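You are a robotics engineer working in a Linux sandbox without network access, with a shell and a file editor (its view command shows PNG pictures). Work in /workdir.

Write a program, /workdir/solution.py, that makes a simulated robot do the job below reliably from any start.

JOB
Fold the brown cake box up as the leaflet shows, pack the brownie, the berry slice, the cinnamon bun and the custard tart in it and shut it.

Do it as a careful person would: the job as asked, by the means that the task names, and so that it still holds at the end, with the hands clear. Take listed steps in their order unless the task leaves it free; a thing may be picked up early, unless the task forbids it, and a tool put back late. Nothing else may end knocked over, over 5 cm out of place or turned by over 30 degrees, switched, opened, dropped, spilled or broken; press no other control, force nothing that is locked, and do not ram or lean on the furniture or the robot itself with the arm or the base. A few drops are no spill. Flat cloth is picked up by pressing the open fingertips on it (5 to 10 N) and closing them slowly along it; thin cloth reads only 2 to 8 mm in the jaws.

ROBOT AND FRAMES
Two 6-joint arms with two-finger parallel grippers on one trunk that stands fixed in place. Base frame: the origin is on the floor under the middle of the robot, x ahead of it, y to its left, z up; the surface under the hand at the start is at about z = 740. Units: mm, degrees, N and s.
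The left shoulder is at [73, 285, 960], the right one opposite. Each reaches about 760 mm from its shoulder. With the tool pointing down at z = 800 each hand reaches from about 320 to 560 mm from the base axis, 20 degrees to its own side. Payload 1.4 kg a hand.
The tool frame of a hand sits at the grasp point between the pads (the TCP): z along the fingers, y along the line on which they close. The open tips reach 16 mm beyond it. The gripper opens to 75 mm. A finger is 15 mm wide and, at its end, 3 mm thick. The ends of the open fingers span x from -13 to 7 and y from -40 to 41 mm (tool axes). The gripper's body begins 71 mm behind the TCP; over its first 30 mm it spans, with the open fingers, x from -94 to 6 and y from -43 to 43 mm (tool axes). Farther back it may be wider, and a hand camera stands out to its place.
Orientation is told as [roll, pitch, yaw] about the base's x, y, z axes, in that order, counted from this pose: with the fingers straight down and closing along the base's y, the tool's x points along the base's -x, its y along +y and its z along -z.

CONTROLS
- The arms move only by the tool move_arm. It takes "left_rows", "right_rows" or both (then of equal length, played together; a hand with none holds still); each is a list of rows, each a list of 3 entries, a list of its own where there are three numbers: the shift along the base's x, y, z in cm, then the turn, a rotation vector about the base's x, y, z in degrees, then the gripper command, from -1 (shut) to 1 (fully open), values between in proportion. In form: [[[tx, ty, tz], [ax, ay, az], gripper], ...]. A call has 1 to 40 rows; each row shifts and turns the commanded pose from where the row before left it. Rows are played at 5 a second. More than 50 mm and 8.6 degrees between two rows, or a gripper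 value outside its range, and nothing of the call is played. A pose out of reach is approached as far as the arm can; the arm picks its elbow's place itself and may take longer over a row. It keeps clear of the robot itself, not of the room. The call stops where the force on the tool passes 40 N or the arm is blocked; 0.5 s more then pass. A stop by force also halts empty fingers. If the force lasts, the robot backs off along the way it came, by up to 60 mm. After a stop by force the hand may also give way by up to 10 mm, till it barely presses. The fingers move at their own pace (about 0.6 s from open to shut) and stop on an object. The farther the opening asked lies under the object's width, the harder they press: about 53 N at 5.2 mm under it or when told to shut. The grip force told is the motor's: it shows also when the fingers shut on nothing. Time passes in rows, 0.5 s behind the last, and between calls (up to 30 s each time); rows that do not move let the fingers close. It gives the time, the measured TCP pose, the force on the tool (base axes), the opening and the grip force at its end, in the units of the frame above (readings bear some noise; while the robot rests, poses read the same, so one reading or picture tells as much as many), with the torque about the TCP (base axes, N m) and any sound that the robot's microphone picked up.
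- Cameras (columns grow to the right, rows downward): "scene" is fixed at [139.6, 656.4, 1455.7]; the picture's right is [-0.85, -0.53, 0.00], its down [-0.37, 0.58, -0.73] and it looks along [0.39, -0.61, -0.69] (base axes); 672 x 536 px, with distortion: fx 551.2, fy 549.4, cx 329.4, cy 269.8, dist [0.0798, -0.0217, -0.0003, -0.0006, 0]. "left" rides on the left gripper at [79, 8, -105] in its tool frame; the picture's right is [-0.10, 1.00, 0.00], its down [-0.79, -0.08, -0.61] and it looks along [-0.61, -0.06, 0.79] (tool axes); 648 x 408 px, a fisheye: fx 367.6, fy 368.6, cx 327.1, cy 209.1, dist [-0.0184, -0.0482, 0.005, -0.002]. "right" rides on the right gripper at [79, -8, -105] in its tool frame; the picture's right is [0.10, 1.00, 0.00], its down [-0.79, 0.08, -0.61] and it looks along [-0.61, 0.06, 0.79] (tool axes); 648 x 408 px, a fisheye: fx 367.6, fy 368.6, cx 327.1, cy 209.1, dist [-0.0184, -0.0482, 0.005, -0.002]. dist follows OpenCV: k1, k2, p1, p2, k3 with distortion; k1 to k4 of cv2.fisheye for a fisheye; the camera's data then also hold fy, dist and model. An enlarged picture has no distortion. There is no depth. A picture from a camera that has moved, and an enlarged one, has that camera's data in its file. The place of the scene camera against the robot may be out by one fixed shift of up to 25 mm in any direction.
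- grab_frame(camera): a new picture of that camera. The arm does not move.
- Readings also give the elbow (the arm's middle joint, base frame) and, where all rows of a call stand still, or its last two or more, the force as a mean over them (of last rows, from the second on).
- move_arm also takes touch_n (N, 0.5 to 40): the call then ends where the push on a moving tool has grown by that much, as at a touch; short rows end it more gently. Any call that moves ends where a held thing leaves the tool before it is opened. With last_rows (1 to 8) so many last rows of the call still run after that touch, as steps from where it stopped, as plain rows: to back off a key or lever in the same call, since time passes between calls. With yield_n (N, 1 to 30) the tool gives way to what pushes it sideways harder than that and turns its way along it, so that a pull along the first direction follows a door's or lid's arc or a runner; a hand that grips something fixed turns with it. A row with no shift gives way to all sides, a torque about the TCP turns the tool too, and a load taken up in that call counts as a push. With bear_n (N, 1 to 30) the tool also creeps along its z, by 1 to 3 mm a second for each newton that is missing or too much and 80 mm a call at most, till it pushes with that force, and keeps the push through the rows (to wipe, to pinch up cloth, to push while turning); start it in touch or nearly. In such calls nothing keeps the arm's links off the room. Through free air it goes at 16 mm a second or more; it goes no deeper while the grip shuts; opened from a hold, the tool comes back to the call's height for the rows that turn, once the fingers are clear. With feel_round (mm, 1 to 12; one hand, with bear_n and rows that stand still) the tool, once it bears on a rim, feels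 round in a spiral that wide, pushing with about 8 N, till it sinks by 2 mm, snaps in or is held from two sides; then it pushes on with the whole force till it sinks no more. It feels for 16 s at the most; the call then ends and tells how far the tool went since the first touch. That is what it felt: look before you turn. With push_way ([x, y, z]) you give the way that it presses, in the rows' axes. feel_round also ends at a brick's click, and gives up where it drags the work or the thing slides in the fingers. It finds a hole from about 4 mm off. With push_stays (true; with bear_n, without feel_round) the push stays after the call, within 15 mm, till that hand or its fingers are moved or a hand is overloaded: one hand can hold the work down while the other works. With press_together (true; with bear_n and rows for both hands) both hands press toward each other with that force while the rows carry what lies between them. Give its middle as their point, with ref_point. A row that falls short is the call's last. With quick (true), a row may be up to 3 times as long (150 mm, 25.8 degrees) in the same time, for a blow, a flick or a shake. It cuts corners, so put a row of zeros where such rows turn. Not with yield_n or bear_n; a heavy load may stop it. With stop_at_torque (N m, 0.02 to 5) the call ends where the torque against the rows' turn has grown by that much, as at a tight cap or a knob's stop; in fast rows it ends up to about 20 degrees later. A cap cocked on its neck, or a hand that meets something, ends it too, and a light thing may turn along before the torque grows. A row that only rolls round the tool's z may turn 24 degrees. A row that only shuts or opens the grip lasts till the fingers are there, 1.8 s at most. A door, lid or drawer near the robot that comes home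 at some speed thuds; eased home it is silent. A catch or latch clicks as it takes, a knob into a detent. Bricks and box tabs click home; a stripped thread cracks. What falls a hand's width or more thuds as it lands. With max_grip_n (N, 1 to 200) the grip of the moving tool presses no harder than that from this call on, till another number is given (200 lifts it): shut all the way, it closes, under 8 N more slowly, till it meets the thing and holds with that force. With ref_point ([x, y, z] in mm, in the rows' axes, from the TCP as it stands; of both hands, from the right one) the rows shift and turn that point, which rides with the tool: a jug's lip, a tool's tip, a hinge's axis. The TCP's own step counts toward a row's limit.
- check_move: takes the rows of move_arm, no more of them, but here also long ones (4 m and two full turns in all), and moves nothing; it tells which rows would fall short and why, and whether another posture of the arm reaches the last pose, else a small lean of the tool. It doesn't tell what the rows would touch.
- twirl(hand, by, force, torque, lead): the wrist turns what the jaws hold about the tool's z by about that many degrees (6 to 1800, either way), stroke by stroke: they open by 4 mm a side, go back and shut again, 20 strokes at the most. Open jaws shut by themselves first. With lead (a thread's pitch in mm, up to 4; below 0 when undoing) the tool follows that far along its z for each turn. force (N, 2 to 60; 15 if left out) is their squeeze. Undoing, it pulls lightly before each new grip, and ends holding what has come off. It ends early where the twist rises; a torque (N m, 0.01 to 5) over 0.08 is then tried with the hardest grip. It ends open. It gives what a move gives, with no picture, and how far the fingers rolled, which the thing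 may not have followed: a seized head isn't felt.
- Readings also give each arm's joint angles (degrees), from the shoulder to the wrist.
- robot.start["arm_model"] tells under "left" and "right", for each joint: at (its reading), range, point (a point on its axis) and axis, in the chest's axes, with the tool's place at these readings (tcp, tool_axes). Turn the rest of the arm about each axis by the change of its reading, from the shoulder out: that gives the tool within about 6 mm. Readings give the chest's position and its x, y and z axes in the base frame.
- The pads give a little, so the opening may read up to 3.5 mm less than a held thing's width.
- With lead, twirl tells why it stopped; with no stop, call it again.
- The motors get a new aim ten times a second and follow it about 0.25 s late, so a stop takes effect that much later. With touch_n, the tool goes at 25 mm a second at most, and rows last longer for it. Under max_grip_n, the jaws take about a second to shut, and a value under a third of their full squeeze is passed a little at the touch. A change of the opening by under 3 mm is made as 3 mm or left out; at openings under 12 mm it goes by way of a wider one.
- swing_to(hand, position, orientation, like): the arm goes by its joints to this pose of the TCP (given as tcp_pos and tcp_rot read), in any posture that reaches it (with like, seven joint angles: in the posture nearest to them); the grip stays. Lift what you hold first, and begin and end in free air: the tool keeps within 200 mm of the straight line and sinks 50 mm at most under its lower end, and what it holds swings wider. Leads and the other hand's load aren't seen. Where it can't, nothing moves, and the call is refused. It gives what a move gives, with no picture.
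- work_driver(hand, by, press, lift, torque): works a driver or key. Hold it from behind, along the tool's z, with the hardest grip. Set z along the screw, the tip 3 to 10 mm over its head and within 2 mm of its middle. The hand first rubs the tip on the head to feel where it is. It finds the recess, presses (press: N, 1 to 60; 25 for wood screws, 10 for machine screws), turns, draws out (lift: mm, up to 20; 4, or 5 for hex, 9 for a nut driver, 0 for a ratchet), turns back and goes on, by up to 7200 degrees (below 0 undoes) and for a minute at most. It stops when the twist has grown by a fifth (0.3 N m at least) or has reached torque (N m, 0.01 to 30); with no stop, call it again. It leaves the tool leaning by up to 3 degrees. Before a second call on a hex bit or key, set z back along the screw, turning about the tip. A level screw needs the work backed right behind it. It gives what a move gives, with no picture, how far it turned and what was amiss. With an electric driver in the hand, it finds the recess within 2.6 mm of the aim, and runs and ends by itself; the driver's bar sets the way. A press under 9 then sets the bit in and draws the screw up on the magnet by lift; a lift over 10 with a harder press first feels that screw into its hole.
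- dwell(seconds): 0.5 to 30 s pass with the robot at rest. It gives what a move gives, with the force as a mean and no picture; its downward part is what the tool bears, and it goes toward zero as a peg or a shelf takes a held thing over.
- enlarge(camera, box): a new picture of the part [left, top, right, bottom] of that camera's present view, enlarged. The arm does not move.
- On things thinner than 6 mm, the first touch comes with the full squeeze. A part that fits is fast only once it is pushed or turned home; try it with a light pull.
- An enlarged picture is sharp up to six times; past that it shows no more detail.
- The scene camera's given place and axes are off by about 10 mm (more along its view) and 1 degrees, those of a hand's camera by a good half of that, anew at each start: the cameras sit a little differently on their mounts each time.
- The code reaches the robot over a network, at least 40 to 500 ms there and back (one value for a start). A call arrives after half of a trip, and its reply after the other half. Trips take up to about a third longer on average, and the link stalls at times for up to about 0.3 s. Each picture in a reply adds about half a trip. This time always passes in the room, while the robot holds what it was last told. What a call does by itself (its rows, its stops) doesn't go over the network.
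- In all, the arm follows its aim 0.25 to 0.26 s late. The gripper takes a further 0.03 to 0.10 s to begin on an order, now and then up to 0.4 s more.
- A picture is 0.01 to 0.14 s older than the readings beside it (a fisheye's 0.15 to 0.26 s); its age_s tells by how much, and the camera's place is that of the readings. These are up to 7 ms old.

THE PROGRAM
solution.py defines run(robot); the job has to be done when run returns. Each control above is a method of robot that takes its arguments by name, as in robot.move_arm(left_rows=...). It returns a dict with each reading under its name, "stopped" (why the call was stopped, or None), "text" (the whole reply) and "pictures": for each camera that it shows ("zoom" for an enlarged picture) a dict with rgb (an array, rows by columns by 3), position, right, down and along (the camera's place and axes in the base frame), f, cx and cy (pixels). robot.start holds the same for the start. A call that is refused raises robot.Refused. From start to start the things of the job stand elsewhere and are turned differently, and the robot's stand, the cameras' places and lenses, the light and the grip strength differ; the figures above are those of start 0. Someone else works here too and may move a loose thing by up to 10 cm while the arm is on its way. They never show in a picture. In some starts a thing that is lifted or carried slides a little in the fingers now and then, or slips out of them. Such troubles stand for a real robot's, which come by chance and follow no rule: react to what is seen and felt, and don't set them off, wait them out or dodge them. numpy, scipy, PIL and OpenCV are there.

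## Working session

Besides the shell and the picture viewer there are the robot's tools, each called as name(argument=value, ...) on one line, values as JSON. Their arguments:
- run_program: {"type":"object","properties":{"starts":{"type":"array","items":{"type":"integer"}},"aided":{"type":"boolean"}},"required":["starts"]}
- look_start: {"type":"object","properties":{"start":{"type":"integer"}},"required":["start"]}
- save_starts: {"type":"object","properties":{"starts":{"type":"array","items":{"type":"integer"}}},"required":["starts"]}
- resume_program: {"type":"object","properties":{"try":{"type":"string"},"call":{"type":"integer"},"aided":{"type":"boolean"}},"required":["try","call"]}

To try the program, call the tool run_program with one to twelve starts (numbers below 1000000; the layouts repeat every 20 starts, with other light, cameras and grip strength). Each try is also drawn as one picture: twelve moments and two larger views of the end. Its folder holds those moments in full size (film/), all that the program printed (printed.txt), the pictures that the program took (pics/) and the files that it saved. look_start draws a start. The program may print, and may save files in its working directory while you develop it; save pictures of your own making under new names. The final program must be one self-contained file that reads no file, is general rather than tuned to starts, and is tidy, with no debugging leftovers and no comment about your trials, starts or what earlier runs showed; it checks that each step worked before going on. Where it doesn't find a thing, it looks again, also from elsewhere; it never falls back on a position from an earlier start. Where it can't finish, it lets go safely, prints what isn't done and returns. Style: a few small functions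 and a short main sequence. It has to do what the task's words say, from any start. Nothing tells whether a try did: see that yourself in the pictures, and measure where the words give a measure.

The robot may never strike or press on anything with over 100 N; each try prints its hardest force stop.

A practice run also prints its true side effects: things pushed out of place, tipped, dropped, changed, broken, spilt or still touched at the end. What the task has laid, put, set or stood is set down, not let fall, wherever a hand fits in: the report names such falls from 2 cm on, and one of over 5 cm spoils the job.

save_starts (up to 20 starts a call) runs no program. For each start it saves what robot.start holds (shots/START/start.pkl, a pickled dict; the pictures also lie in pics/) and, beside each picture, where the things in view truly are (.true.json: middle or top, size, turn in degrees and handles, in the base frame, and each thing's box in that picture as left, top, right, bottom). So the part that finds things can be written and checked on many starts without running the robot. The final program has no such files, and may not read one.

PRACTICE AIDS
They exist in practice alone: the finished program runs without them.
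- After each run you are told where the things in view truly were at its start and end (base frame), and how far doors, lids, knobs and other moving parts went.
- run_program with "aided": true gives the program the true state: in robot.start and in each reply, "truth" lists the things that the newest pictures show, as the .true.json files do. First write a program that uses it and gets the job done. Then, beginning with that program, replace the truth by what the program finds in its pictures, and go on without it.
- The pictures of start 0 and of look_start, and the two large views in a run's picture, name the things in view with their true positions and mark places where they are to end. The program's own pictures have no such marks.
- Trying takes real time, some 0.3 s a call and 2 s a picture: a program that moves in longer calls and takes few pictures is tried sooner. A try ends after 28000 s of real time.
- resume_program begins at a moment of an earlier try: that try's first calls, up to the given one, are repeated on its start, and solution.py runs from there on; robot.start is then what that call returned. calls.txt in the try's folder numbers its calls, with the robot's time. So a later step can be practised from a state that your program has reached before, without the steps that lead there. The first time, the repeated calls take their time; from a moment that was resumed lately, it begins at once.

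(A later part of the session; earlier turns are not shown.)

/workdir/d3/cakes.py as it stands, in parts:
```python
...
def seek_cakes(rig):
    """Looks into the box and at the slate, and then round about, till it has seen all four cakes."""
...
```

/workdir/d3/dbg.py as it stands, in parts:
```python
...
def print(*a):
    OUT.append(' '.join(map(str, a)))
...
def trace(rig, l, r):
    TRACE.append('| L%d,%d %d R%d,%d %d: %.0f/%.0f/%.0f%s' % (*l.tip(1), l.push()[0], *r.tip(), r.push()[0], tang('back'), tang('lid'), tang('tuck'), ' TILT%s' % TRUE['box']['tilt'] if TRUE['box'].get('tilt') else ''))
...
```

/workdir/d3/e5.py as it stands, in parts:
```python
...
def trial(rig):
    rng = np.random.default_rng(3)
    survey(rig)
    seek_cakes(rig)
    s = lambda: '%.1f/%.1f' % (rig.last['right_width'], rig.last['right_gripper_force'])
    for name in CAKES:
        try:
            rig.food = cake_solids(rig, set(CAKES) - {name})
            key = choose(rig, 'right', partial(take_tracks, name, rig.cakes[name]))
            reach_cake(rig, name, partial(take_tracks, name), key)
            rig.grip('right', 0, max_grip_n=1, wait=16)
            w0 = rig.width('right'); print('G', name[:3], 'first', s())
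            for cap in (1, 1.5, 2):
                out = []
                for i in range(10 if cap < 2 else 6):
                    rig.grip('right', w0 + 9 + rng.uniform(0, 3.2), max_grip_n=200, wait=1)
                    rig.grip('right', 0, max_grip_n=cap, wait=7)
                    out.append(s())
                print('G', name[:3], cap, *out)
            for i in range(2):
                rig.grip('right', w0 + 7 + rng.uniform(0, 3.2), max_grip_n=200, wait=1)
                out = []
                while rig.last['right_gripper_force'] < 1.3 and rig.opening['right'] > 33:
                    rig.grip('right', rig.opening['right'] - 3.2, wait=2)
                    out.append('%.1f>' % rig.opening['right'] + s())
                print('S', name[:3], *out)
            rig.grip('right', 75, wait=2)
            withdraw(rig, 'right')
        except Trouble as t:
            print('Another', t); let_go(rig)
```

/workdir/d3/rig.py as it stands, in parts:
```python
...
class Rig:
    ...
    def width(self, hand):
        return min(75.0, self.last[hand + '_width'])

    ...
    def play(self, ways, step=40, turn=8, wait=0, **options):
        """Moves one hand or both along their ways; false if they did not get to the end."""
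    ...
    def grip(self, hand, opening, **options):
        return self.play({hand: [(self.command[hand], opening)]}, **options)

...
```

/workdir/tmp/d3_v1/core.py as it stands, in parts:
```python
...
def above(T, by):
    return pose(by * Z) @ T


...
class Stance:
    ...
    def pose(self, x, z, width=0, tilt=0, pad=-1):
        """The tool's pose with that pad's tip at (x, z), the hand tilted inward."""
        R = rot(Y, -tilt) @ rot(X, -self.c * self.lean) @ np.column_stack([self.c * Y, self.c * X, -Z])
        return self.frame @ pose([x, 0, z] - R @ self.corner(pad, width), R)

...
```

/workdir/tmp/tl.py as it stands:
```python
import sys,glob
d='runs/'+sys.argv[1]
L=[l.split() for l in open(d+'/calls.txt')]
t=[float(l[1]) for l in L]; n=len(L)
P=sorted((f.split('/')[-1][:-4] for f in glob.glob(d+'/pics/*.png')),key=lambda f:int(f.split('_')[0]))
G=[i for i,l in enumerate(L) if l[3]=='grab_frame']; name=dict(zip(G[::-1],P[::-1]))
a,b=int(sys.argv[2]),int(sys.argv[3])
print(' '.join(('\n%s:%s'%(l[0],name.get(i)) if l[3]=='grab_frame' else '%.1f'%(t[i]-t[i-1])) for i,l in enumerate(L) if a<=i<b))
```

run_program(starts=[352,375,376,373,361,362,364,367])

```text
start 352: the program ran to its end; ended at 619 s after 317 calls; force stops 0; side effects: none; picture: runs/120_start352/film.png
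truly, at the start (base frame, mm): brown cake box middle [398.0, 190.0, 741.0], turned -8.0 degrees; brownie middle [411.0, -222.0, 759.0], turned 86.0 degrees; brown cake box inside top [398.0, 192.0, 743.0], turned -8.0 degrees; berry slice middle [421.0, -134.0, 759.0], turned 80.0 degrees; cinnamon bun middle [505.0, -232.0, 761.0], turned 103.0 degrees; custard tart middle [513.0, -145.0, 759.0], turned 83.0 degrees; brown cake box left front ear middle [270.0, 90.0, 741.0], turned to -0.0 degrees (shut 90.0, open 0.0); brown cake box front wall middle [381.0, 74.0, 741.0], turned to -0.0 degrees (shut 90.0, open 0.0); brown cake box wall top middle [377.0, 45.0, 741.0], turned to -0.0 degrees (shut 90.0, open 0.0); brown cake box left side middle [287.0, 206.0, 741.0], turned to 0.0 degrees (shut 90.0, open 0.0); brown cake box inner wall middle [373.0, 17.0, 741.0], turned to 0.0 degrees (shut 90.0, open 0.0); brown cake box right front ear middle [492.0, 57.0, 741.0], turned to -0.0 degrees (shut 90.0, open 0.0); brown cake box right side middle [509.0, 174.0, 741.0], turned to 0.0 degrees (shut 90.0, open 0.0); serving slate middle [462.0, -183.0, 744.0], turned 83.0 degrees; brown cake box left back ear middle [305.0, 322.0, 741.0], turned to 0.0 degrees (shut 90.0, open 0.0); brown cake box back wall middle [415.0, 306.0, 741.0], turned to -0.0 degrees (shut 90.0, open 0.0)
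truly, at the end (base frame, mm): brown cake box middle [398.0, 190.0, 741.0], turned -8.0 degrees; brownie middle [417.0, -222.0, 759.0], turned 90.0 degrees; brown cake box inside top [398.0, 192.0, 743.0], turned -8.0 degrees; berry slice middle [422.0, -133.0, 759.0], turned 80.0 degrees; cinnamon bun middle [505.0, -230.0, 761.0], turned 108.0 degrees; custard tart middle [514.0, -145.0, 759.0], turned 79.0 degrees; serving slate middle [462.0, -183.0, 744.0], turned 83.0 degrees; brown cake box right front ear middle [492.0, 57.0, 741.0], turned to -0.0 degrees (shut 90.0, open 0.0); brown cake box inner wall middle [373.0, 17.0, 741.0], turned to 0.0 degrees (shut 90.0, open 0.0); brown cake box left lid wing middle [331.0, 435.0, 741.0], turned to 0.0 degrees (shut 90.0, open 0.0); brown cake box wall top middle [377.0, 45.0, 741.0], turned to -0.0 degrees (shut 90.0, open 0.0); brown cake box front wall middle [381.0, 74.0, 741.0], turned to -0.0 degrees (shut 90.0, open 0.0); brown cake box lid flap middle [448.0, 523.0, 741.0], turned to 0.0 degrees (shut 90.0, open 0.0); brown cake box lid middle [432.0, 417.0, 741.0], turned to 0.0 degrees (shut 90.0, open 0.0); brown cake box left back ear middle [305.0, 322.0, 741.0], turned to 0.0 degrees (shut 90.0, open 0.0); brown cake box right side middle [509.0, 174.0, 741.0], turned to 0.0 degrees (shut 90.0, open 0.0)
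truly, parts that move: brown cake box left front ear turns from 90 (shut) to 0 (open) degrees: -0 at the start, -0 to -0 on the way, -0 at the end; brown cake box front wall turns from 90 (shut) to 0 (open) degrees: -0 at the start, -0 to -0 on the way, -0 at the end; brown cake box wall top turns from 90 (shut) to 0 (open) degrees: -0 at the start, -0 to -0 on the way, -0 at the end; brown cake box left side turns from 90 (shut) to 0 (open) degrees: 0 at the start, 0 to 0 on the way, 0 at the end; brown cake box inner wall turns from 90 (shut) to 0 (open) degrees: 0 at the start, 0 to 0 on the way, 0 at the end; brown cake box right front ear turns from 90 (shut) to 0 (open) degrees: -0 at the start, -0 to -0 on the way, -0 at the end; brown cake box right side turns from 90 (shut) to 0 (open) degrees: 0 at the start, 0 to 0 on the way, 0 at the end; brown cake box left back ear turns from 90 (shut) to 0 (open) degrees: 0 at the start, 0 to 0 on the way, 0 at the end
| 0 retries

start 375: the program ran to its end; ended at 654 s after 317 calls; force stops 0; side effects: cinnamon bun broken; custard tart broken; picture: runs/120_start375/film.png
truly, at the start (base frame, mm): brown cake box middle [407.0, 178.0, 741.0], turned 9.0 degrees; brownie middle [573.0, -217.0, 759.0], turned 178.0 degrees; brown cake box inside top [407.0, 180.0, 743.0], turned 9.0 degrees; berry slice middle [484.0, -211.0, 759.0], turned 172.0 degrees; cinnamon bun middle [579.0, -124.0, 761.0], turned -165.0 degrees; custard tart middle [491.0, -119.0, 759.0], turned 175.0 degrees; brown cake box left side middle [297.0, 161.0, 741.0], turned to 0.0 degrees (shut 90.0, open 0.0); brown cake box left front ear middle [315.0, 45.0, 741.0], turned to -0.0 degrees (shut 90.0, open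 0.0); brown cake box front wall middle [425.0, 62.0, 741.0], turned to -0.0 degrees (shut 90.0, open 0.0); brown cake box wall top middle [430.0, 34.0, 741.0], turned to -0.0 degrees (shut 90.0, open 0.0); brown cake box left back ear middle [279.0, 276.0, 741.0], turned to 0.0 degrees (shut 90.0, open 0.0); brown cake box inner wall middle [434.0, 6.0, 741.0], turned to 0.0 degrees (shut 90.0, open 0.0); brown cake box back wall middle [389.0, 294.0, 741.0], turned to -0.0 degrees (shut 90.0, open 0.0); brown cake box right side middle [518.0, 196.0, 741.0], turned to 0.0 degrees (shut 90.0, open 0.0); brown cake box right front ear middle [536.0, 80.0, 741.0], turned to -0.0 degrees (shut 90.0, open 0.0); brown cake box right back ear middle [500.0, 311.0, 741.0], turned to 0.0 degrees (shut 90.0, open 0.0)
truly, at the end (base frame, mm): brown cake box middle [407.0, 178.0, 741.0], turned 9.0 degrees; brownie middle [587.0, -219.0, 759.0], turned 179.0 degrees; brown cake box inside top [407.0, 180.0, 743.0], turned 9.0 degrees; berry slice middle [486.0, -211.0, 759.0], turned 173.0 degrees; cinnamon bun middle [580.0, -128.0, 761.0], turned -160.0 degrees; custard tart middle [491.0, -120.0, 759.0], turned 175.0 degrees; brown cake box inner wall middle [434.0, 6.0, 741.0], turned to 0.0 degrees (shut 90.0, open 0.0); serving slate middle [532.0, -168.0, 744.0], turned 175.0 degrees; brown cake box wall top middle [430.0, 34.0, 741.0], turned to -0.0 degrees (shut 90.0, open 0.0); brown cake box front wall middle [425.0, 62.0, 741.0], turned to -0.0 degrees (shut 90.0, open 0.0); brown cake box right front ear middle [536.0, 80.0, 741.0], turned to -0.0 degrees (shut 90.0, open 0.0); brown cake box left front ear middle [315.0, 45.0, 741.0], turned to -0.0 degrees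 (shut 90.0, open 0.0); brown cake box lid flap middle [355.0, 511.0, 741.0], turned to 0.0 degrees (shut 90.0, open 0.0); brown cake box left lid wing middle [271.0, 392.0, 741.0], turned to 0.0 degrees (shut 90.0, open 0.0); brown cake box lid middle [372.0, 405.0, 741.0], turned to 0.0 degrees (shut 90.0, open 0.0); brown cake box right side middle [518.0, 196.0, 741.0], turned to 0.0 degrees (shut 90.0, open 0.0)
truly, parts that move: brown cake box left side turns from 90 (shut) to 0 (open) degrees: 0 at the start, 0 to 0 on the way, 0 at the end; brown cake box left front ear turns from 90 (shut) to 0 (open) degrees: -0 at the start, -0 to -0 on the way, -0 at the end; brown cake box front wall turns from 90 (shut) to 0 (open) degrees: -0 at the start, -0 to -0 on the way, -0 at the end; brown cake box wall top turns from 90 (shut) to 0 (open) degrees: -0 at the start, -0 to -0 on the way, -0 at the end; brown cake box left back ear turns from 90 (shut) to 0 (open) degrees: 0 at the start, 0 to 0 on the way, 0 at the end; brown cake box inner wall turns from 90 (shut) to 0 (open) degrees: 0 at the start, 0 to 0 on the way, 0 at the end; brown cake box back wall turns from 90 (shut) to 0 (open) degrees: -0 at the start, -0 to -0 on the way, -0 at the end; brown cake box right side turns from 90 (shut) to 0 (open) degrees: 0 at the start, 0 to 0 on the way, 0 at the end
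| 0 retries

start 376: the program ran to its end; ended at 578 s after 298 calls; force stops 0; side effects: none; picture: runs/120_start376/film.png
truly, at the start (base frame, mm): brown cake box middle [338.0, 130.0, 741.0], turned -20.0 degrees; brownie middle [301.0, -254.0, 759.0], turned 14.0 degrees; brown cake box inside top [339.0, 131.0, 743.0], turned -20.0 degrees; berry slice middle [388.0, -236.0, 759.0], turned 8.0 degrees; cinnamon bun middle [320.0, -346.0, 761.0], turned 31.0 degrees; custard tart middle [406.0, -327.0, 759.0], turned 11.0 degrees; brown cake box wall top middle [289.0, -8.0, 741.0], turned to -0.0 degrees (shut 90.0, open 0.0); brown cake box front wall middle [299.0, 19.0, 741.0], turned to -0.0 degrees (shut 90.0, open 0.0); brown cake box inner wall middle [280.0, -35.0, 741.0], turned to 0.0 degrees (shut 90.0, open 0.0); serving slate middle [354.0, -290.0, 744.0], turned 11.0 degrees; brown cake box left front ear middle [193.0, 57.0, 741.0], turned to -0.0 degrees (shut 90.0, open 0.0); brown cake box right front ear middle [404.0, -19.0, 741.0], turned to -0.0 degrees (shut 90.0, open 0.0); brown cake box left side middle [233.0, 168.0, 741.0], turned to 0.0 degrees (shut 90.0, open 0.0); brown cake box right side middle [444.0, 92.0, 741.0], turned to 0.0 degrees (shut 90.0, open 0.0); brown cake box back wall middle [378.0, 240.0, 741.0], turned to -0.0 degrees (shut 90.0, open 0.0); brown cake box left back ear middle [272.0, 277.0, 741.0], turned to 0.0 degrees (shut 90.0, open 0.0)
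truly, at the end (base frame, mm): brown cake box middle [338.0, 130.0, 741.0], turned -20.0 degrees; brownie middle [300.0, -248.0, 759.0], turned 14.0 degrees; brown cake box inside top [339.0, 131.0, 743.0], turned -20.0 degrees; berry slice middle [390.0, -235.0, 759.0], turned 8.0 degrees; cinnamon bun middle [317.0, -347.0, 761.0], turned 31.0 degrees; custard tart middle [406.0, -327.0, 759.0], turned 13.0 degrees; serving slate middle [354.0, -291.0, 744.0], turned 11.0 degrees; brown cake box left lid wing middle [320.0, 383.0, 741.0], turned to 0.0 degrees (shut 90.0, open 0.0); brown cake box lid flap middle [451.0, 447.0, 741.0], turned to 0.0 degrees (shut 90.0, open 0.0); brown cake box right front ear middle [404.0, -19.0, 741.0], turned to -0.0 degrees (shut 90.0, open 0.0); brown cake box inner wall middle [280.0, -35.0, 741.0], turned to 0.0 degrees (shut 90.0, open 0.0); brown cake box lid middle [415.0, 346.0, 741.0], turned to 0.0 degrees (shut 90.0, open 0.0); brown cake box wall top middle [289.0, -8.0, 741.0], turned to -0.0 degrees (shut 90.0, open 0.0); brown cake box left back ear middle [272.0, 277.0, 741.0], turned to 0.0 degrees (shut 90.0, open 0.0); brown cake box front wall middle [299.0, 19.0, 741.0], turned to -0.0 degrees (shut 90.0, open 0.0); brown cake box back wall middle [378.0, 240.0, 741.0], turned to -0.0 degrees (shut 90.0, open 0.0)
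truly, parts that move: brown cake box wall top turns from 90 (shut) to 0 (open) degrees: -0 at the start, -0 to -0 on the way, -0 at the end; brown cake box front wall turns from 90 (shut) to 0 (open) degrees: -0 at the start, -0 to -0 on the way, -0 at the end; brown cake box inner wall turns from 90 (shut) to 0 (open) degrees: 0 at the start, 0 to 0 on the way, 0 at the end; brown cake box left front ear turns from 90 (shut) to 0 (open) degrees: -0 at the start, -0 to -0 on the way, -0 at the end; brown cake box right front ear turns from 90 (shut) to 0 (open) degrees: -0 at the start, -0 to -0 on the way, -0 at the end; brown cake box left side turns from 90 (shut) to 0 (open) degrees: 0 at the start, 0 to 0 on the way, 0 at the end; brown cake box right side turns from 90 (shut) to 0 (open) degrees: 0 at the start, 0 to 0 on the way, 0 at the end; brown cake box back wall turns from 90 (shut) to 0 (open) degrees: -0 at the start, -0 to -0 on the way, -0 at the end
| 0 retries

start 373: the program ran to its end; ended at 512 s after 235 calls; force stops 0; side effects: none; picture: runs/120_start373/film.png
truly, at the start (base frame, mm): brown cake box middle [431.0, 239.0, 741.0], turned 26.0 degrees; brownie middle [615.0, -184.0, 759.0], turned 179.0 degrees; brown cake box inside top [430.0, 240.0, 743.0], turned 26.0 degrees; berry slice middle [526.0, -178.0, 759.0], turned 173.0 degrees; cinnamon bun middle [621.0, -90.0, 761.0], turned -164.0 degrees; custard tart middle [533.0, -86.0, 759.0], turned 176.0 degrees; brown cake box left side middle [330.0, 189.0, 741.0], turned to 0.0 degrees (shut 90.0, open 0.0); brown cake box left front ear middle [382.0, 84.0, 741.0], turned to -0.0 degrees (shut 90.0, open 0.0); brown cake box left back ear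 middle [279.0, 294.0, 741.0], turned to 0.0 degrees (shut 90.0, open 0.0); brown cake box front wall middle [482.0, 133.0, 741.0], turned to -0.0 degrees (shut 90.0, open 0.0); brown cake box wall top middle [495.0, 107.0, 741.0], turned to -0.0 degrees (shut 90.0, open 0.0); brown cake box inner wall middle [508.0, 82.0, 741.0], turned to -0.0 degrees (shut 90.0, open 0.0); brown cake box back wall middle [379.0, 344.0, 741.0], turned to -0.0 degrees (shut 90.0, open 0.0); brown cake box right side middle [532.0, 288.0, 741.0], turned to 0.0 degrees (shut 90.0, open 0.0); brown cake box left lid wing middle [237.0, 403.0, 741.0], turned to 0.0 degrees (shut 90.0, open 0.0); brown cake box right front ear middle [583.0, 182.0, 741.0], turned to -0.0 degrees (shut 90.0, open 0.0)
truly, at the end (base frame, mm): brown cake box middle [431.0, 239.0, 741.0], turned 26.0 degrees; brownie middle [610.0, -185.0, 759.0], turned -179.0 degrees; brown cake box inside top [430.0, 240.0, 743.0], turned 26.0 degrees; berry slice middle [527.0, -181.0, 759.0], turned 174.0 degrees; cinnamon bun middle [624.0, -88.0, 761.0], turned -163.0 degrees; custard tart middle [537.0, -86.0, 759.0], turned 177.0 degrees; serving slate middle [578.0, -134.0, 744.0], turned 178.0 degrees; brown cake box inner wall middle [508.0, 82.0, 741.0], turned to -0.0 degrees (shut 90.0, open 0.0); brown cake box wall top middle [495.0, 107.0, 741.0], turned to -0.0 degrees (shut 90.0, open 0.0); brown cake box left front ear middle [382.0, 84.0, 741.0], turned to -0.0 degrees (shut 90.0, open 0.0); brown cake box front wall middle [482.0, 133.0, 741.0], turned to -0.0 degrees (shut 90.0, open 0.0); brown cake box lid flap middle [283.0, 541.0, 741.0], turned to 0.0 degrees (shut 90.0, open 0.0); brown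 cake box lid middle [330.0, 445.0, 741.0], turned to -0.0 degrees (shut 90.0, open 0.0); brown cake box right front ear middle [583.0, 182.0, 741.0], turned to -0.0 degrees (shut 90.0, open 0.0); brown cake box left lid wing middle [237.0, 403.0, 741.0], turned to 0.0 degrees (shut 90.0, open 0.0); brown cake box right lid wing middle [420.0, 492.0, 741.0], turned to 0.0 degrees (shut 90.0, open 0.0)
truly, parts that move: brown cake box left side turns from 90 (shut) to 0 (open) degrees: 0 at the start, 0 to 0 on the way, 0 at the end; brown cake box left front ear turns from 90 (shut) to 0 (open) degrees: -0 at the start, -0 to -0 on the way, -0 at the end; brown cake box left back ear turns from 90 (shut) to 0 (open) degrees: 0 at the start, 0 to 0 on the way, 0 at the end; brown cake box front wall turns from 90 (shut) to 0 (open) degrees: -0 at the start, -0 to -0 on the way, -0 at the end; brown cake box wall top turns from 90 (shut) to 0 (open) degrees: -0 at the start, -0 to -0 on the way, -0 at the end; brown cake box inner wall turns from 90 (shut) to 0 (open) degrees: -0 at the start, -0 to -0 on the way, -0 at the end; brown cake box back wall turns from 90 (shut) to 0 (open) degrees: -0 at the start, -0 to -0 on the way, -0 at the end; brown cake box right side turns from 90 (shut) to 0 (open) degrees: 0 at the start, 0 to 0 on the way, 0 at the end
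| 1 retries

start 361: the program ran to its end; ended at 473 s after 232 calls; force stops 0; side effects: none; picture: runs/120_start361/film.png
truly, at the start (base frame, mm): brown cake box middle [342.0, 42.0, 741.0], turned 4.0 degrees; brownie middle [450.0, -200.0, 759.0], turned 31.0 degrees; brown cake box inside top [342.0, 44.0, 743.0], turned 4.0 degrees; berry slice middle [529.0, -158.0, 759.0], turned 25.0 degrees; cinnamon bun middle [495.0, -283.0, 761.0], turned 48.0 degrees; custard tart middle [572.0, -240.0, 759.0], turned 28.0 degrees; brown cake box left side middle [230.0, 34.0, 741.0], turned to -0.0 degrees (shut 90.0, open 0.0); brown cake box left back ear middle [222.0, 151.0, 741.0], turned to 0.0 degrees (shut 90.0, open 0.0); brown cake box back wall middle [334.0, 159.0, 741.0], turned to -0.0 degrees (shut 90.0, open 0.0); brown cake box left front ear middle [239.0, -83.0, 741.0], turned to -0.0 degrees (shut 90.0, open 0.0); brown cake box front wall middle [351.0, -75.0, 741.0], turned to -0.0 degrees (shut 90.0, open 0.0); brown cake box wall top middle [353.0, -104.0, 741.0], turned to -0.0 degrees (shut 90.0, open 0.0); brown cake box right side middle [454.0, 50.0, 741.0], turned to 0.0 degrees (shut 90.0, open 0.0); brown cake box right back ear middle [445.0, 167.0, 741.0], turned to 0.0 degrees (shut 90.0, open 0.0); brown cake box inner wall middle [355.0, -132.0, 741.0], turned to 0.0 degrees (shut 90.0, open 0.0); brown cake box left lid wing middle [224.0, 267.0, 741.0], turned to 0.0 degrees (shut 90.0, open 0.0)
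truly, at the end (base frame, mm): brown cake box middle [342.0, 42.0, 741.0], turned 4.0 degrees; brownie middle [458.0, -195.0, 759.0], turned 30.0 degrees; brown cake box inside top [342.0, 44.0, 743.0], turned 4.0 degrees; berry slice middle [535.0, -154.0, 759.0], turned 26.0 degrees; cinnamon bun middle [494.0, -282.0, 761.0], turned 47.0 degrees; custard tart middle [547.0, -222.0, 759.0], turned 31.0 degrees; serving slate middle [512.0, -220.0, 744.0], turned 28.0 degrees; brown cake box right front ear middle [463.0, -67.0, 741.0], turned to -0.0 degrees (shut 90.0, open 0.0); brown cake box inner wall middle [355.0, -132.0, 741.0], turned to 0.0 degrees (shut 90.0, open 0.0); brown cake box lid flap middle [318.0, 378.0, 741.0], turned to 0.0 degrees (shut 90.0, open 0.0); brown cake box wall top middle [353.0, -104.0, 741.0], turned to -0.0 degrees (shut 90.0, open 0.0); brown cake box front wall middle [351.0, -75.0, 741.0], turned to -0.0 degrees (shut 90.0, open 0.0); brown cake box right side middle [454.0, 50.0, 741.0], turned to 0.0 degrees (shut 90.0, open 0.0); brown cake box left lid wing middle [224.0, 267.0, 741.0], turned to 0.0 degrees (shut 90.0, open 0.0); brown cake box lid middle [326.0, 271.0, 741.0], turned to 0.0 degrees (shut 90.0, open 0.0); brown cake box right lid wing middle [427.0, 282.0, 741.0], turned to 0.0 degrees (shut 90.0, open 0.0)
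truly, parts that move: brown cake box left side turns from 90 (shut) to 0 (open) degrees: -0 at the start, -0 to -0 on the way, -0 at the end; brown cake box left back ear turns from 90 (shut) to 0 (open) degrees: 0 at the start, 0 to 0 on the way, 0 at the end; brown cake box back wall turns from 90 (shut) to 0 (open) degrees: -0 at the start, -0 to -0 on the way, -0 at the end; brown cake box left front ear turns from 90 (shut) to 0 (open) degrees: -0 at the start, -0 to -0 on the way, -0 at the end; brown cake box front wall turns from 90 (shut) to 0 (open) degrees: -0 at the start, -0 to -0 on the way, -0 at the end; brown cake box wall top turns from 90 (shut) to 0 (open) degrees: -0 at the start, -0 to -0 on the way, -0 at the end; brown cake box right side turns from 90 (shut) to 0 (open) degrees: 0 at the start, 0 to 0 on the way, 0 at the end; brown cake box right back ear turns from 90 (shut) to 0 (open) degrees: 0 at the start, 0 to 0 on the way, 0 at the end
| 1 retries

start 362: the program ran to its end; ended at 427 s after 236 calls; force stops 0; side effects: brownie broken; picture: runs/120_start362/film.png
truly, at the start (base frame, mm): brown cake box middle [469.0, 113.0, 741.0], turned 15.0 degrees; brownie middle [667.0, -244.0, 759.0], turned 168.0 degrees; brown cake box inside top [469.0, 115.0, 743.0], turned 15.0 degrees; berry slice middle [581.0, -222.0, 759.0], turned 162.0 degrees; cinnamon bun middle [690.0, -153.0, 761.0], turned -175.0 degrees; custard tart middle [604.0, -132.0, 759.0], turned 165.0 degrees; brown cake box left side middle [361.0, 84.0, 741.0], turned to 0.0 degrees (shut 90.0, open 0.0); brown cake box left back ear middle [331.0, 196.0, 741.0], turned to 0.0 degrees (shut 90.0, open 0.0); brown cake box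 left front ear middle [392.0, -30.0, 741.0], turned to -0.0 degrees (shut 90.0, open 0.0); brown cake box back wall middle [438.0, 226.0, 741.0], turned to -0.0 degrees (shut 90.0, open 0.0); brown cake box front wall middle [500.0, 0.0, 741.0], turned to -0.0 degrees (shut 90.0, open 0.0); brown cake box left lid wing middle [310.0, 311.0, 741.0], turned to 0.0 degrees (shut 90.0, open 0.0); brown cake box wall top middle [508.0, -28.0, 741.0], turned to -0.0 degrees (shut 90.0, open 0.0); brown cake box inner wall middle [515.0, -55.0, 741.0], turned to 0.0 degrees (shut 90.0, open 0.0); brown cake box lid middle [409.0, 334.0, 741.0], turned to 0.0 degrees (shut 90.0, open 0.0); brown cake box right side middle [578.0, 143.0, 741.0], turned to 0.0 degrees (shut 90.0, open 0.0)
truly, at the end (base frame, mm): brown cake box middle [469.0, 113.0, 741.0], turned 15.0 degrees; brownie middle [654.0, -244.0, 759.0], turned 170.0 degrees; brown cake box inside top [469.0, 115.0, 743.0], turned 15.0 degrees; berry slice middle [581.0, -219.0, 759.0], turned 162.0 degrees; cinnamon bun middle [690.0, -153.0, 761.0], turned -175.0 degrees; custard tart middle [598.0, -129.0, 759.0], turned 169.0 degrees; brown cake box inner wall middle [515.0, -55.0, 741.0], turned to 0.0 degrees (shut 90.0, open 0.0); serving slate middle [635.0, -189.0, 744.0], turned 165.0 degrees; brown cake box wall top middle [508.0, -28.0, 741.0], turned to -0.0 degrees (shut 90.0, open 0.0); brown cake box front wall middle [500.0, 0.0, 741.0], turned to -0.0 degrees (shut 90.0, open 0.0); brown cake box right front ear middle [608.0, 29.0, 741.0], turned to -0.0 degrees (shut 90.0, open 0.0); brown cake box left front ear middle [392.0, -30.0, 741.0], turned to -0.0 degrees (shut 90.0, open 0.0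); brown cake box right side middle [578.0, 143.0, 741.0], turned to 0.0 degrees (shut 90.0, open 0.0); brown cake box lid flap middle [381.0, 438.0, 741.0], turned to 0.0 degrees (shut 90.0, open 0.0); brown cake box left side middle [361.0, 84.0, 741.0], turned to 0.0 degrees (shut 90.0, open 0.0); brown cake box left lid wing middle [310.0, 311.0, 741.0], turned to 0.0 degrees (shut 90.0, open 0.0)
truly, parts that move: brown cake box left side turns from 90 (shut) to 0 (open) degrees: 0 at the start, 0 to 0 on the way, 0 at the end; brown cake box left back ear turns from 90 (shut) to 0 (open) degrees: 0 at the start, 0 to 0 on the way, 0 at the end; brown cake box left front ear turns from 90 (shut) to 0 (open) degrees: -0 at the start, -0 to -0 on the way, -0 at the end; brown cake box back wall turns from 90 (shut) to 0 (open) degrees: -0 at the start, -0 to -0 on the way, -0 at the end; brown cake box front wall turns from 90 (shut) to 0 (open) degrees: -0 at the start, -0 to -0 on the way, -0 at the end; brown cake box left lid wing turns from 90 (shut) to 0 (open) degrees: 0 at the start, 0 to 0 on the way, 0 at the end; brown cake box wall top turns from 90 (shut) to 0 (open) degrees: -0 at the start, -0 to -0 on the way, -0 at the end; brown cake box inner wall turns from 90 (shut) to 0 (open) degrees: 0 at the start, 0 to 0 on the way, 0 at the end
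| 1 retries

start 364: the program ran to its end; ended at 552 s after 248 calls; force stops 0; side effects: none; picture: runs/120_start364/film.png
truly, at the start (base frame, mm): brown cake box middle [300.0, 149.0, 741.0], turned 22.0 degrees; brownie middle [419.0, -92.0, 759.0], turned -3.0 degrees; brown cake box inside top [299.0, 151.0, 743.0], turned 22.0 degrees; berry slice middle [508.0, -101.0, 759.0], turned -9.0 degrees; cinnamon bun middle [410.0, -186.0, 761.0], turned 14.0 degrees; custard tart middle [498.0, -193.0, 759.0], turned -6.0 degrees; brown cake box front wall middle [344.0, 40.0, 741.0], turned to -0.0 degrees (shut 90.0, open 0.0); brown cake box left side middle [196.0, 107.0, 741.0], turned to 0.0 degrees (shut 90.0, open 0.0); brown cake box wall top middle [354.0, 13.0, 741.0], turned to -0.0 degrees (shut 90.0, open 0.0); brown cake box right side middle [404.0, 191.0, 741.0], turned to 0.0 degrees (shut 90.0, open 0.0); brown cake box left front ear middle [240.0, -2.0, 741.0], turned to -0.0 degrees (shut 90.0, open 0.0); brown cake box inner wall middle [365.0, -13.0, 741.0], turned to -0.0 degrees (shut 90.0, open 0.0); brown cake box right front ear middle [448.0, 82.0, 741.0], turned to -0.0 degrees (shut 90.0, open 0.0); brown cake box back wall middle [256.0, 258.0, 741.0], turned to -0.0 degrees (shut 90.0, open 0.0); brown cake box left back ear middle [153.0, 216.0, 741.0], turned to 0.0 degrees (shut 90.0, open 0.0); brown cake box right back ear middle [361.0, 299.0, 741.0], turned to 0.0 degrees (shut 90.0, open 0.0)
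truly, at the end (base frame, mm): brown cake box middle [300.0, 149.0, 741.0], turned 22.0 degrees; brownie middle [417.0, -119.0, 759.0], turned -6.0 degrees; brown cake box inside top [299.0, 151.0, 743.0], turned 22.0 degrees; berry slice middle [509.0, -99.0, 759.0], turned -9.0 degrees; cinnamon bun middle [407.0, -185.0, 761.0], turned 12.0 degrees; custard tart middle [498.0, -196.0, 759.0], turned -11.0 degrees; serving slate middle [459.0, -143.0, 744.0], turned -6.0 degrees; brown cake box inner wall middle [365.0, -13.0, 741.0], turned to -0.0 degrees (shut 90.0, open 0.0); brown cake box lid flap middle [175.0, 462.0, 741.0], turned to 0.0 degrees (shut 90.0, open 0.0); brown cake box wall top middle [354.0, 13.0, 741.0], turned to -0.0 degrees (shut 90.0, open 0.0); brown cake box right lid wing middle [308.0, 403.0, 741.0], turned to 0.0 degrees (shut 90.0, open 0.0); brown cake box front wall middle [344.0, 40.0, 741.0], turned to -0.0 degrees (shut 90.0, open 0.0); brown cake box right front ear middle [448.0, 82.0, 741.0], turned to -0.0 degrees (shut 90.0, open 0.0); brown cake box lid middle [215.0, 362.0, 741.0], turned to 0.0 degrees (shut 90.0, open 0.0); brown cake box left front ear middle [240.0, -2.0, 741.0], turned to -0.0 degrees (shut 90.0, open 0.0); brown cake box left lid wing middle [119.0, 327.0, 741.0], turned to 0.0 degrees (shut 90.0, open 0.0)
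truly, parts that move: brown cake box front wall turns from 90 (shut) to 0 (open) degrees: -0 at the start, -0 to -0 on the way, -0 at the end; brown cake box left side turns from 90 (shut) to 0 (open) degrees: 0 at the start, 0 to 0 on the way, 0 at the end; brown cake box wall top turns from 90 (shut) to 0 (open) degrees: -0 at the start, -0 to -0 on the way, -0 at the end; brown cake box right side turns from 90 (shut) to 0 (open) degrees: 0 at the start, 0 to 0 on the way, 0 at the end; brown cake box left front ear turns from 90 (shut) to 0 (open) degrees: -0 at the start, -0 to -0 on the way, -0 at the end; brown cake box inner wall turns from 90 (shut) to 0 (open) degrees: -0 at the start, -0 to -0 on the way, -0 at the end; brown cake box right front ear turns from 90 (shut) to 0 (open) degrees: -0 at the start, -0 to -0 on the way, -0 at the end; brown cake box back wall turns from 90 (shut) to 0 (open) degrees: -0 at the start, -0 to -0 on the way, -0 at the end
| 1 retries

start 367: the program ran to its end; ended at 563 s after 302 calls; force stops 0; side effects: berry slice broken; picture: runs/120_start367/film.png
truly, at the start (base frame, mm): brown cake box middle [458.0, 45.0, 741.0], turned -2.0 degrees; brownie middle [534.0, -316.0, 759.0], turned -176.0 degrees; brown cake box inside top [458.0, 47.0, 743.0], turned -2.0 degrees; berry slice middle [445.0, -317.0, 759.0], turned 178.0 degrees; cinnamon bun middle [533.0, -222.0, 761.0], turned -159.0 degrees; custard tart middle [445.0, -224.0, 759.0], turned -179.0 degrees; brown cake box left side middle [346.0, 49.0, 741.0], turned to 0.0 degrees (shut 90.0, open 0.0); brown cake box left front ear middle [343.0, -69.0, 741.0], turned to -0.0 degrees (shut 90.0, open 0.0); brown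 cake box left back ear middle [350.0, 165.0, 741.0], turned to 0.0 degrees (shut 90.0, open 0.0); brown cake box inner wall middle [453.0, -129.0, 741.0], turned to 0.0 degrees (shut 90.0, open 0.0); serving slate middle [489.0, -270.0, 744.0], turned -179.0 degrees; brown cake box wall top middle [454.0, -101.0, 741.0], turned to -0.0 degrees (shut 90.0, open 0.0); brown cake box front wall middle [455.0, -72.0, 741.0], turned to -0.0 degrees (shut 90.0, open 0.0); brown cake box back wall middle [462.0, 163.0, 741.0], turned to -0.0 degrees (shut 90.0, open 0.0); brown cake box left lid wing middle [363.0, 281.0, 741.0], turned to 0.0 degrees (shut 90.0, open 0.0); brown cake box right front ear middle [567.0, -75.0, 741.0], turned to -0.0 degrees (shut 90.0, open 0.0)
truly, at the end (base frame, mm): brown cake box middle [458.0, 45.0, 741.0], turned -2.0 degrees; brownie middle [540.0, -316.0, 759.0], turned 180.0 degrees; brown cake box inside top [458.0, 47.0, 743.0], turned -2.0 degrees; berry slice middle [445.0, -316.0, 759.0], turned 179.0 degrees; cinnamon bun middle [532.0, -222.0, 761.0], turned -161.0 degrees; custard tart middle [444.0, -225.0, 759.0], turned -180.0 degrees; brown cake box inner wall middle [453.0, -129.0, 741.0], turned to 0.0 degrees (shut 90.0, open 0.0); brown cake box wall top middle [454.0, -101.0, 741.0], turned to -0.0 degrees (shut 90.0, open 0.0); serving slate middle [489.0, -270.0, 744.0], turned -179.0 degrees; brown cake box front wall middle [455.0, -72.0, 741.0], turned to -0.0 degrees (shut 90.0, open 0.0); brown cake box left front ear middle [343.0, -69.0, 741.0], turned to -0.0 degrees (shut 90.0, open 0.0); brown cake box right front ear middle [567.0, -75.0, 741.0], turned to -0.0 degrees (shut 90.0, open 0.0); brown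 cake box left side middle [346.0, 49.0, 741.0], turned to 0.0 degrees (shut 90.0, open 0.0); brown cake box right side middle [570.0, 42.0, 741.0], turned to 0.0 degrees (shut 90.0, open 0.0); brown cake box lid flap middle [468.0, 382.0, 741.0], turned to 0.0 degrees (shut 90.0, open 0.0); brown cake box left lid wing middle [363.0, 281.0, 741.0], turned to 0.0 degrees (shut 90.0, open 0.0)
truly, parts that move: brown cake box left side turns from 90 (shut) to 0 (open) degrees: 0 at the start, 0 to 0 on the way, 0 at the end; brown cake box left front ear turns from 90 (shut) to 0 (open) degrees: -0 at the start, -0 to -0 on the way, -0 at the end; brown cake box left back ear turns from 90 (shut) to 0 (open) degrees: 0 at the start, 0 to 0 on the way, 0 at the end; brown cake box inner wall turns from 90 (shut) to 0 (open) degrees: 0 at the start, 0 to 0 on the way, 0 at the end; brown cake box wall top turns from 90 (shut) to 0 (open) degrees: -0 at the start, -0 to -0 on the way, -0 at the end; brown cake box front wall turns from 90 (shut) to 0 (open) degrees: -0 at the start, -0 to -0 on the way, -0 at the end; brown cake box back wall turns from 90 (shut) to 0 (open) degrees: -0 at the start, -0 to -0 on the way, -0 at the end; brown cake box left lid wing turns from 90 (shut) to 0 (open) degrees: 0 at the start, 0 to 0 on the way, 0 at the end
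| 0 retries
```

```bash
cd /workdir; cat > tmp/gs.py <<'EOF'
import sys,glob,numpy as np,collections
D=collections.defaultdict(list)
for r in sorted(glob.glob('runs/%s_*'%sys.argv[1])):
    line={}
    for l in open(r+'/trace.txt'):
        w=l.split()
        if w and w[0]=='G':
            a=np.array([[float(x) for x in t.rstrip('!').split('/')] for t in w[3:]]); D[w[2]]+=list(a[:,1])
            line.setdefault(w[1],[]).append('%s: w%.0f-%.0f f%.1f-%.1f'%(w[2],a[:,0].min(),a[:,0].max(),a[:,1].min(),a[:,1].max()) if len(a)>1 else w[3])
    for k,v in line.items(): print(r[-3:],k,' | '.join(v))
for k,v in D.items(): print(k,len(v),np.percentile(v,[0,2,10,50,90,98,100]).round(1))
EOF
python3 tmp/gs.py 120; grep -a "^[GS] \(cin\|cus\)" runs/120_start375/trace.txt; grep -a "^[GS] bro" runs/120_start362/trace.txt;  grep -a "^[GS] ber" runs/120_start367/trace.txt; grep -a Another runs/120_*/trace.txt
```

```text
352 bro 51.1/0.8 | 1: w47-50 f0.8-2.7 | 1.5: w46-50 f0.9-3.0 | 2: w46-49 f0.8-3.5
352 ber 41.6/2.2 | 1: w41-44 f0.7-2.8 | 1.5: w41-43 f1.3-3.1 | 2: w38-43 f0.9-5.9
352 cin 50.9/0.7 | 1: w47-52 f0.6-2.8 | 1.5: w44-49 f0.9-17.8 | 2: w45-48 f2.1-3.7
352 cus 51.1/0.2 | 1: w47-52 f0.3-2.4 | 1.5: w46-51 f0.3-4.9 | 2: w46-49 f1.5-3.1
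361 bro 46.6/2.1 | 1: w45-50 f0.4-3.0 | 1.5: w46-49 f0.6-2.6 | 2: w46-47 f1.9-2.8
361 ber 52.5/1.8 | 1: w55-58 f0.7-2.4 | 1.5: w51-56 f1.0-3.0 | 2: w51-55 f0.9-2.7
361 cin 47.7/2.8 | 1: w48-50 f0.5-2.6 | 1.5: w46-51 f1.3-3.4 | 2: w46-48 f1.9-3.2
362 bro 46.2/2.2 | 1: w47-52 f0.6-2.9 | 1.5: w44-51 f0.8-4.5 | 2: w46-50 f1.6-2.6
362 ber 41.4/1.5 | 1: w40-44 f0.6-2.6 | 1.5: w40-43 f1.0-2.7 | 2: w39-41 f1.5-3.6
362 cus 46.6/2.5 | 1: w47-52 f0.5-2.3 | 1.5: w42-49 f1.0-5.1 | 2: w42-47 f1.4-4.6
364 ber 45.2/1.3 | 1: w43-46 f0.6-1.6 | 1.5: w39-44 f0.5-8.5 | 2: w40-42 f1.9-3.8
364 cin 48.9/2.0 | 1: w44-51 f0.9-4.2 | 1.5: w43-50 f0.6-4.6 | 2: w46-48 f1.3-3.3
364 cus 50.8/1.0 | 1: w44-51 f1.0-4.9 | 1.5: w46-49 f1.9-3.6 | 2: w47-48 f1.5-2.3
367 bro 45.8/2.7 | 1: w46-51 f0.2-4.4 | 1.5: w45-49 f1.1-3.1 | 2: w45-48 f1.3-3.6
367 ber 41.3/2.6 | 1: w41-46 f0.1-3.2 | 1.5: w40-44 f0.5-3.4 | 2: w40-43 f1.6-3.5
367 cin 49.9/1.0 | 1: w46-51 f0.7-3.0 | 1.5: w47-50 f0.7-2.7 | 2: w46-48 f2.1-3.0
367 cus 51.2/1.0 | 1: w47-52 f0.8-2.9 | 1.5: w45-49 f1.5-4.7 | 2: w47-49 f1.5-2.7
373 bro 46.6/2.2 | 1: w47-51 f0.5-2.6 | 1.5: w46-49 f0.3-2.6 | 2: w44-50 f1.6-4.0
373 ber 41.4/1.7 | 1: w40-44 f0.6-2.8 | 1.5: w39-43 f0.7-4.1 | 2: w38-43 f1.3-4.2
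373 cus 51.1/0.7 | 1: w48-52 f0.5-2.8 | 1.5: w46-52 f0.8-2.8 | 2: w46-49 f1.8-3.2
375 bro 46.4/2.4 | 1: w46-51 f0.5-2.2 | 1.5: w45-49 f1.0-2.9 | 2: w42-48 f1.7-4.9
375 ber 40.3/2.0 | 1: w38-44 f0.4-4.0 | 1.5: w38-42 f1.5-4.3 | 2: w40-41 f1.7-3.0
375 cin 47.9/2.2 | 1: w47-51 f0.5-2.8 | 1.5: w46-50 f1.1-3.0 | 2: w42-49 f1.4-5.5
375 cus 47.9/0.9 | 1: w47-51 f0.1-2.6 | 1.5: w46-49 f1.1-3.1 | 2: w46-49 f1.2-2.8
376 bro 46.6/1.8 | 1: w46-49 f0.9-2.1 | 1.5: w45-49 f0.9-2.7 | 2: w46-48 f1.1-2.2
376 ber 40.7/1.9 | 1: w41-44 f0.4-2.1 | 1.5: w40-42 f1.4-2.7 | 2: w40-42 f1.6-2.5
376 cin 49.1/1.2 | 1: w46-51 f0.4-2.4 | 1.5: w43-50 f1.0-5.0 | 2: w43-49 f0.9-4.6
376 cus 46.2/3.1 | 1: w47-51 f0.8-2.3 | 1.5: w46-49 f0.8-2.8 | 2: w45-48 f1.2-3.8
first 28 [0.2 0.5 0.8 1.8 2.6 2.9 3.1]
1 280 [0.1 0.4 0.6 1.3 2.5 3.  4.9]
1.5 280 [ 0.3  0.6  1.   2.3  3.2  4.9 17.8]
2 168 [0.8 1.  1.4 2.2 3.5 4.6 5.9]
G cin first 47.9/2.2
G cin 1 47.5/1.9 50.8/0.5 47.9/1.6 51.1/0.7 51.1/0.8 49.7/1.3 47.5/2.5 47.5/1.7 49.7/1.1 47.2/2.8
G cin 1.5 46.4/3.0 47.9/1.8 47.5/1.9 49.0/1.1 49.3/1.1 46.4/2.5 46.4/2.5 49.7/1.8 49.0/1.2 46.1/2.4
G cin 2 46.1/2.7 48.2/1.4 46.8/2.1 49.3/2.2 41.8/5.5 43.6/3.5
S cin 53.3>53.6/0.0 50.1>49.0/0.6 46.9>47.2/1.0 43.7>43.6/2.1
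S cin 54.4>54.7/0.1 51.2>51.8/0.0 48.0>47.9/0.3 44.8>44.6/1.9
G cus first 47.9/0.9
G cus 1 51.1/0.1 49.7/1.6 46.8/2.6 47.9/2.1 49.3/0.8 49.7/1.1 50.8/0.6 48.2/2.0 49.7/1.1 47.5/1.8
G cus 1.5 49.0/1.6 47.5/1.6 46.8/1.9 47.5/1.9 48.6/1.7 46.4/3.1 46.8/2.4 49.0/1.1 48.6/1.2 46.8/1.8
G cus 2 46.4/2.8 48.6/1.2 46.1/2.2 46.1/2.2 48.2/1.3 49.0/1.5
S cus 54.6>54.7/0.0 51.4>50.0/1.1 48.2>47.2/1.9
S cus 53.0>52.9/0.6 49.8>49.7/1.0 46.6>47.2/1.6
G bro first 46.2/2.2
G bro 1 49.6/1.0 50.7/1.7 52.2/0.6 47.0/2.9 50.3/1.3 49.6/1.8 50.0/1.5 49.6/2.0 51.4/1.7 50.0/1.9
G bro 1.5 46.6/2.4 47.0/1.6 50.7/2.7 50.0/1.3 43.7/4.5 45.9/2.4 50.0/0.8 45.9/2.9 45.5/3.2 50.0/2.6
G bro 2 47.4/1.7 50.0/2.1 46.6/2.4 47.0/2.1 49.2/1.6 46.2/2.6
S bro 51.5>51.4/1.2 48.3>47.7/1.2 45.1>44.0/11.5
S bro 52.5>52.9/0.1 49.3>48.8/0.1 46.1>45.9/0.7 42.9>42.5/1.7
G ber first 41.3/2.6
G ber 1 44.5/0.5 45.6/0.6 44.6/0.1 44.8/0.9 44.0/1.0 44.2/1.1 44.3/0.7 43.8/1.5 41.4/3.2 43.5/0.6
G ber 1.5 43.7/0.7 41.3/2.6 41.0/2.9 40.6/2.8 40.3/3.3 40.2/3.1 41.0/2.6 40.6/3.4 43.8/0.5 40.5/2.7
G ber 2 40.3/3.0 42.7/1.6 40.5/3.1 40.3/3.5 42.9/1.7 42.2/1.9
S ber 47.9>48.3/0.0 44.7>44.5/1.2 41.5>41.8/0.4 38.3>37.4/2.3
S ber 46.0>45.4/0.1 42.8>42.6/0.1 39.6>39.7/0.9 36.4>36.6/0.0 33.2>33.1/2.0
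runs/120_start361/trace.txt:Another the custard tart is not where it was
runs/120_start362/trace.txt:Another the cinnamon bun is not where it was
runs/120_start364/trace.txt:Another the brownie is not where it was
runs/120_start373/trace.txt:Another the cinnamon bun is not where it was
```

```bash
cd /workdir && python3 tmp/tl.py 111_start352 559 660; cat runs/111_start352/printed.txt; grep -n "GENTLY" tmp/final_v[2345].py | head -20; grep -n "def hold_gently" -A 22 tmp/final_v4.py; grep -a "^G cin" runs/120_start352/trace.txt; grep -a "^G ber" runs/120_start364/trace.txt
```

```text
2.7 
561:617_right 1.9 
563:619_right 1.9 
565:621_right 3.4 
567:623_right 7.0 2.1 
570:626_right 1.2 0.9 0.9 1.7 0.9 5.2 1.9 0.9 6.1 2.9 3.6 
582:638_right 2.7 
584:640_right 2.1 
586:642_right 9.2 
588:645_right 9.2 
590:647_right 3.2 2.1 
593:650_right 2.8 2.6 
596:653_right 2.8 
598:655_right 2.0 
600:657_right 9.2 
602:659_right 9.3 
604:661_right 8.5 2.1 
607:664_right 1.2 0.9 0.8 0.9 1.7 0.9 0.9 0.9 0.9 5.3 1.9 3.9 1.0 0.9 0.8 0.9 2.4 0.9 0.9 0.9 1.3 2.1 2.0 4.8 
632:690_right 2.7 
634:692_right 2.1 
636:694_right 9.2 
638:696_right 9.3 
640:698_right 8.8 2.0 
643:702_right 1.1 1.7 0.9 4.9 1.8 4.0 2.1 1.3 2.1 1.9 5.4 
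655:714_right 2.9 
657:716_right 2.1 
659:718_right 9.1
Another try to pack a cake: the cake is not in the hand.
Another try to pack a cake: the cinnamon bun is not where it was.
The box is folded, packed and shut.
tmp/final_v2.py:1601:FOOT, CARRIED, GENTLY = TABLE + 7, TABLE + 63, 3
tmp/final_v2.py:1736:    rig.grip('right', 0, max_grip_n=GENTLY, wait=14)
tmp/final_v3.py:1602:FOOT, CARRIED, GENTLY = TABLE + 7, TABLE + 63, 3
tmp/final_v3.py:1737:    rig.grip('right', 0, max_grip_n=GENTLY, wait=14)
tmp/final_v4.py:1605:FOOT, CARRIED, GENTLY = TABLE + 7, TABLE + 63, 2
tmp/final_v4.py:1740:    rig.grip('right', 0, max_grip_n=GENTLY, wait=14)
tmp/final_v5.py:1605:FOOT, CARRIED, GENTLY = TABLE + 7, TABLE + 63, 2
tmp/final_v5.py:1742:            rig.grip('right', opening, max_grip_n=GENTLY, wait=wait)
1738:def hold_gently(rig):
1739-    """Shuts the fingers softly on a cake. Gives the opening at which they stay, so that they cannot bite deeper."""
1740-    rig.grip('right', 0, max_grip_n=GENTLY, wait=14)
1741-    if rig.width('right') < 30:
1742-        raise Trouble('the cake is not in the hand')
1743-    return rig.width('right') - 0.3
1744-
1745-
1746-def move_cake(rig, way, put):
1747-    """Lifts the cake that lies between the fingers, carries it along these poses and sets it down."""
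1748-    opening = hold_gently(rig)
1749-    for poses, pace, within in ((way[:1], 10, np.inf), (way[1:], 25, 1.2), ([above(put, 9)], 8, 1.5)):
1750-        if rig.last['right_gripper_force'] < 0.8:
1751-            opening = hold_gently(rig)
1752-        follow(rig, 'right', [(T, opening) for T in poses], step=pace, turn=5)
1753-        rig.settle('right', poses[-1], within)
1754-    rig.play({'right': [(above(rig.command['right'], -7), opening)]}, step=3)
1755-    rig.grip('right', opening + 13, wait=5)
1756-    follow(rig, 'right', [(way[-1], opening + 13)], step=10)
1757-
1758-
1759-def pack_cake(rig):
1760-    """Packs the loose cake that is easiest to bring to the next free place."""
G cin first 50.9/0.7
G cin 1 49.3/1.0 48.8/1.9 47.2/2.8 51.5/1.3 51.5/1.4 50.8/1.0 50.9/0.6 49.3/1.7 50.6/1.4 48.1/2.3
G cin 1.5 46.6/3.0 47.2/3.3 46.6/3.1 49.0/1.7 49.3/0.9 43.6/17.8 45.9/3.5 45.5/3.6 45.9/3.4 48.2/1.1
G cin 2 47.7/2.1 45.2/3.7 45.0/3.7 47.3/2.1 47.9/2.1 45.2/3.5
G ber first 45.2/1.3
G ber 1 44.3/1.0 45.8/1.0 44.9/0.8 44.3/1.6 45.4/0.7 43.7/1.1 43.9/1.1 43.2/1.5 44.3/0.6 44.6/0.8
G ber 1.5 39.0/8.5 40.4/2.5 43.6/0.5 43.8/1.8 41.0/2.9 40.8/3.2 43.2/1.1 40.3/2.5 43.6/0.9 44.1/3.8
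G ber 2 41.6/2.3 39.6/3.5 39.8/3.8 42.2/1.9 41.0/2.2 40.6/2.5
```

```bash
cd /workdir && python3 - <<'EOF'
s=open('d3/e5.py').read()
a=s.index("            for cap in (1, 1.5, 2):"); b=s.index("            rig.grip('right', 75, wait=2)")
s=s[:a]+'''            T = rig.command['right']
            for i in range(10):
                out = []
                rig.grip('right', w0 + 9 + rng.uniform(0, 3.2), max_grip_n=200, wait=1)
                rig.grip('right', 0, max_grip_n=1, wait=7); out.append(s()); w = rig.width('right') - 0.3
                rig.grip('right', w); out.append(s())
                rig.play({'right': [(above(T, 18), w)]}, step=10); out.append(s())
                rig.play({'right': [(pose([0, y, 0]) @ above(T, 18), w) for y in (20, -20, 0)]}, step=25); out.append(s())
                rig.grip('right', 0, max_grip_n=2, wait=5); out.append(s()); w = rig.width('right') - 0.3
                if w < 33: w = 75; rig.grip('right', 75, wait=4, max_grip_n=200)
                rig.play({'right': [(above(T, -1), w)]}, step=5); out.append(s())
                print('H', name[:3], *out)
                if w == 75: break
'''+s[b:]
s=s.replace("            rig.food = cake_solids","            seek_cakes(rig) if name != 'brownie' else 0\n            rig.food = cake_solids")
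open('d3/e5.py','w').write(s)
EOF
d3/mk.sh carry.py sides.py flaps.py front.py lid.py cakes.py close.py e5.py
```

```text
(no output)
```

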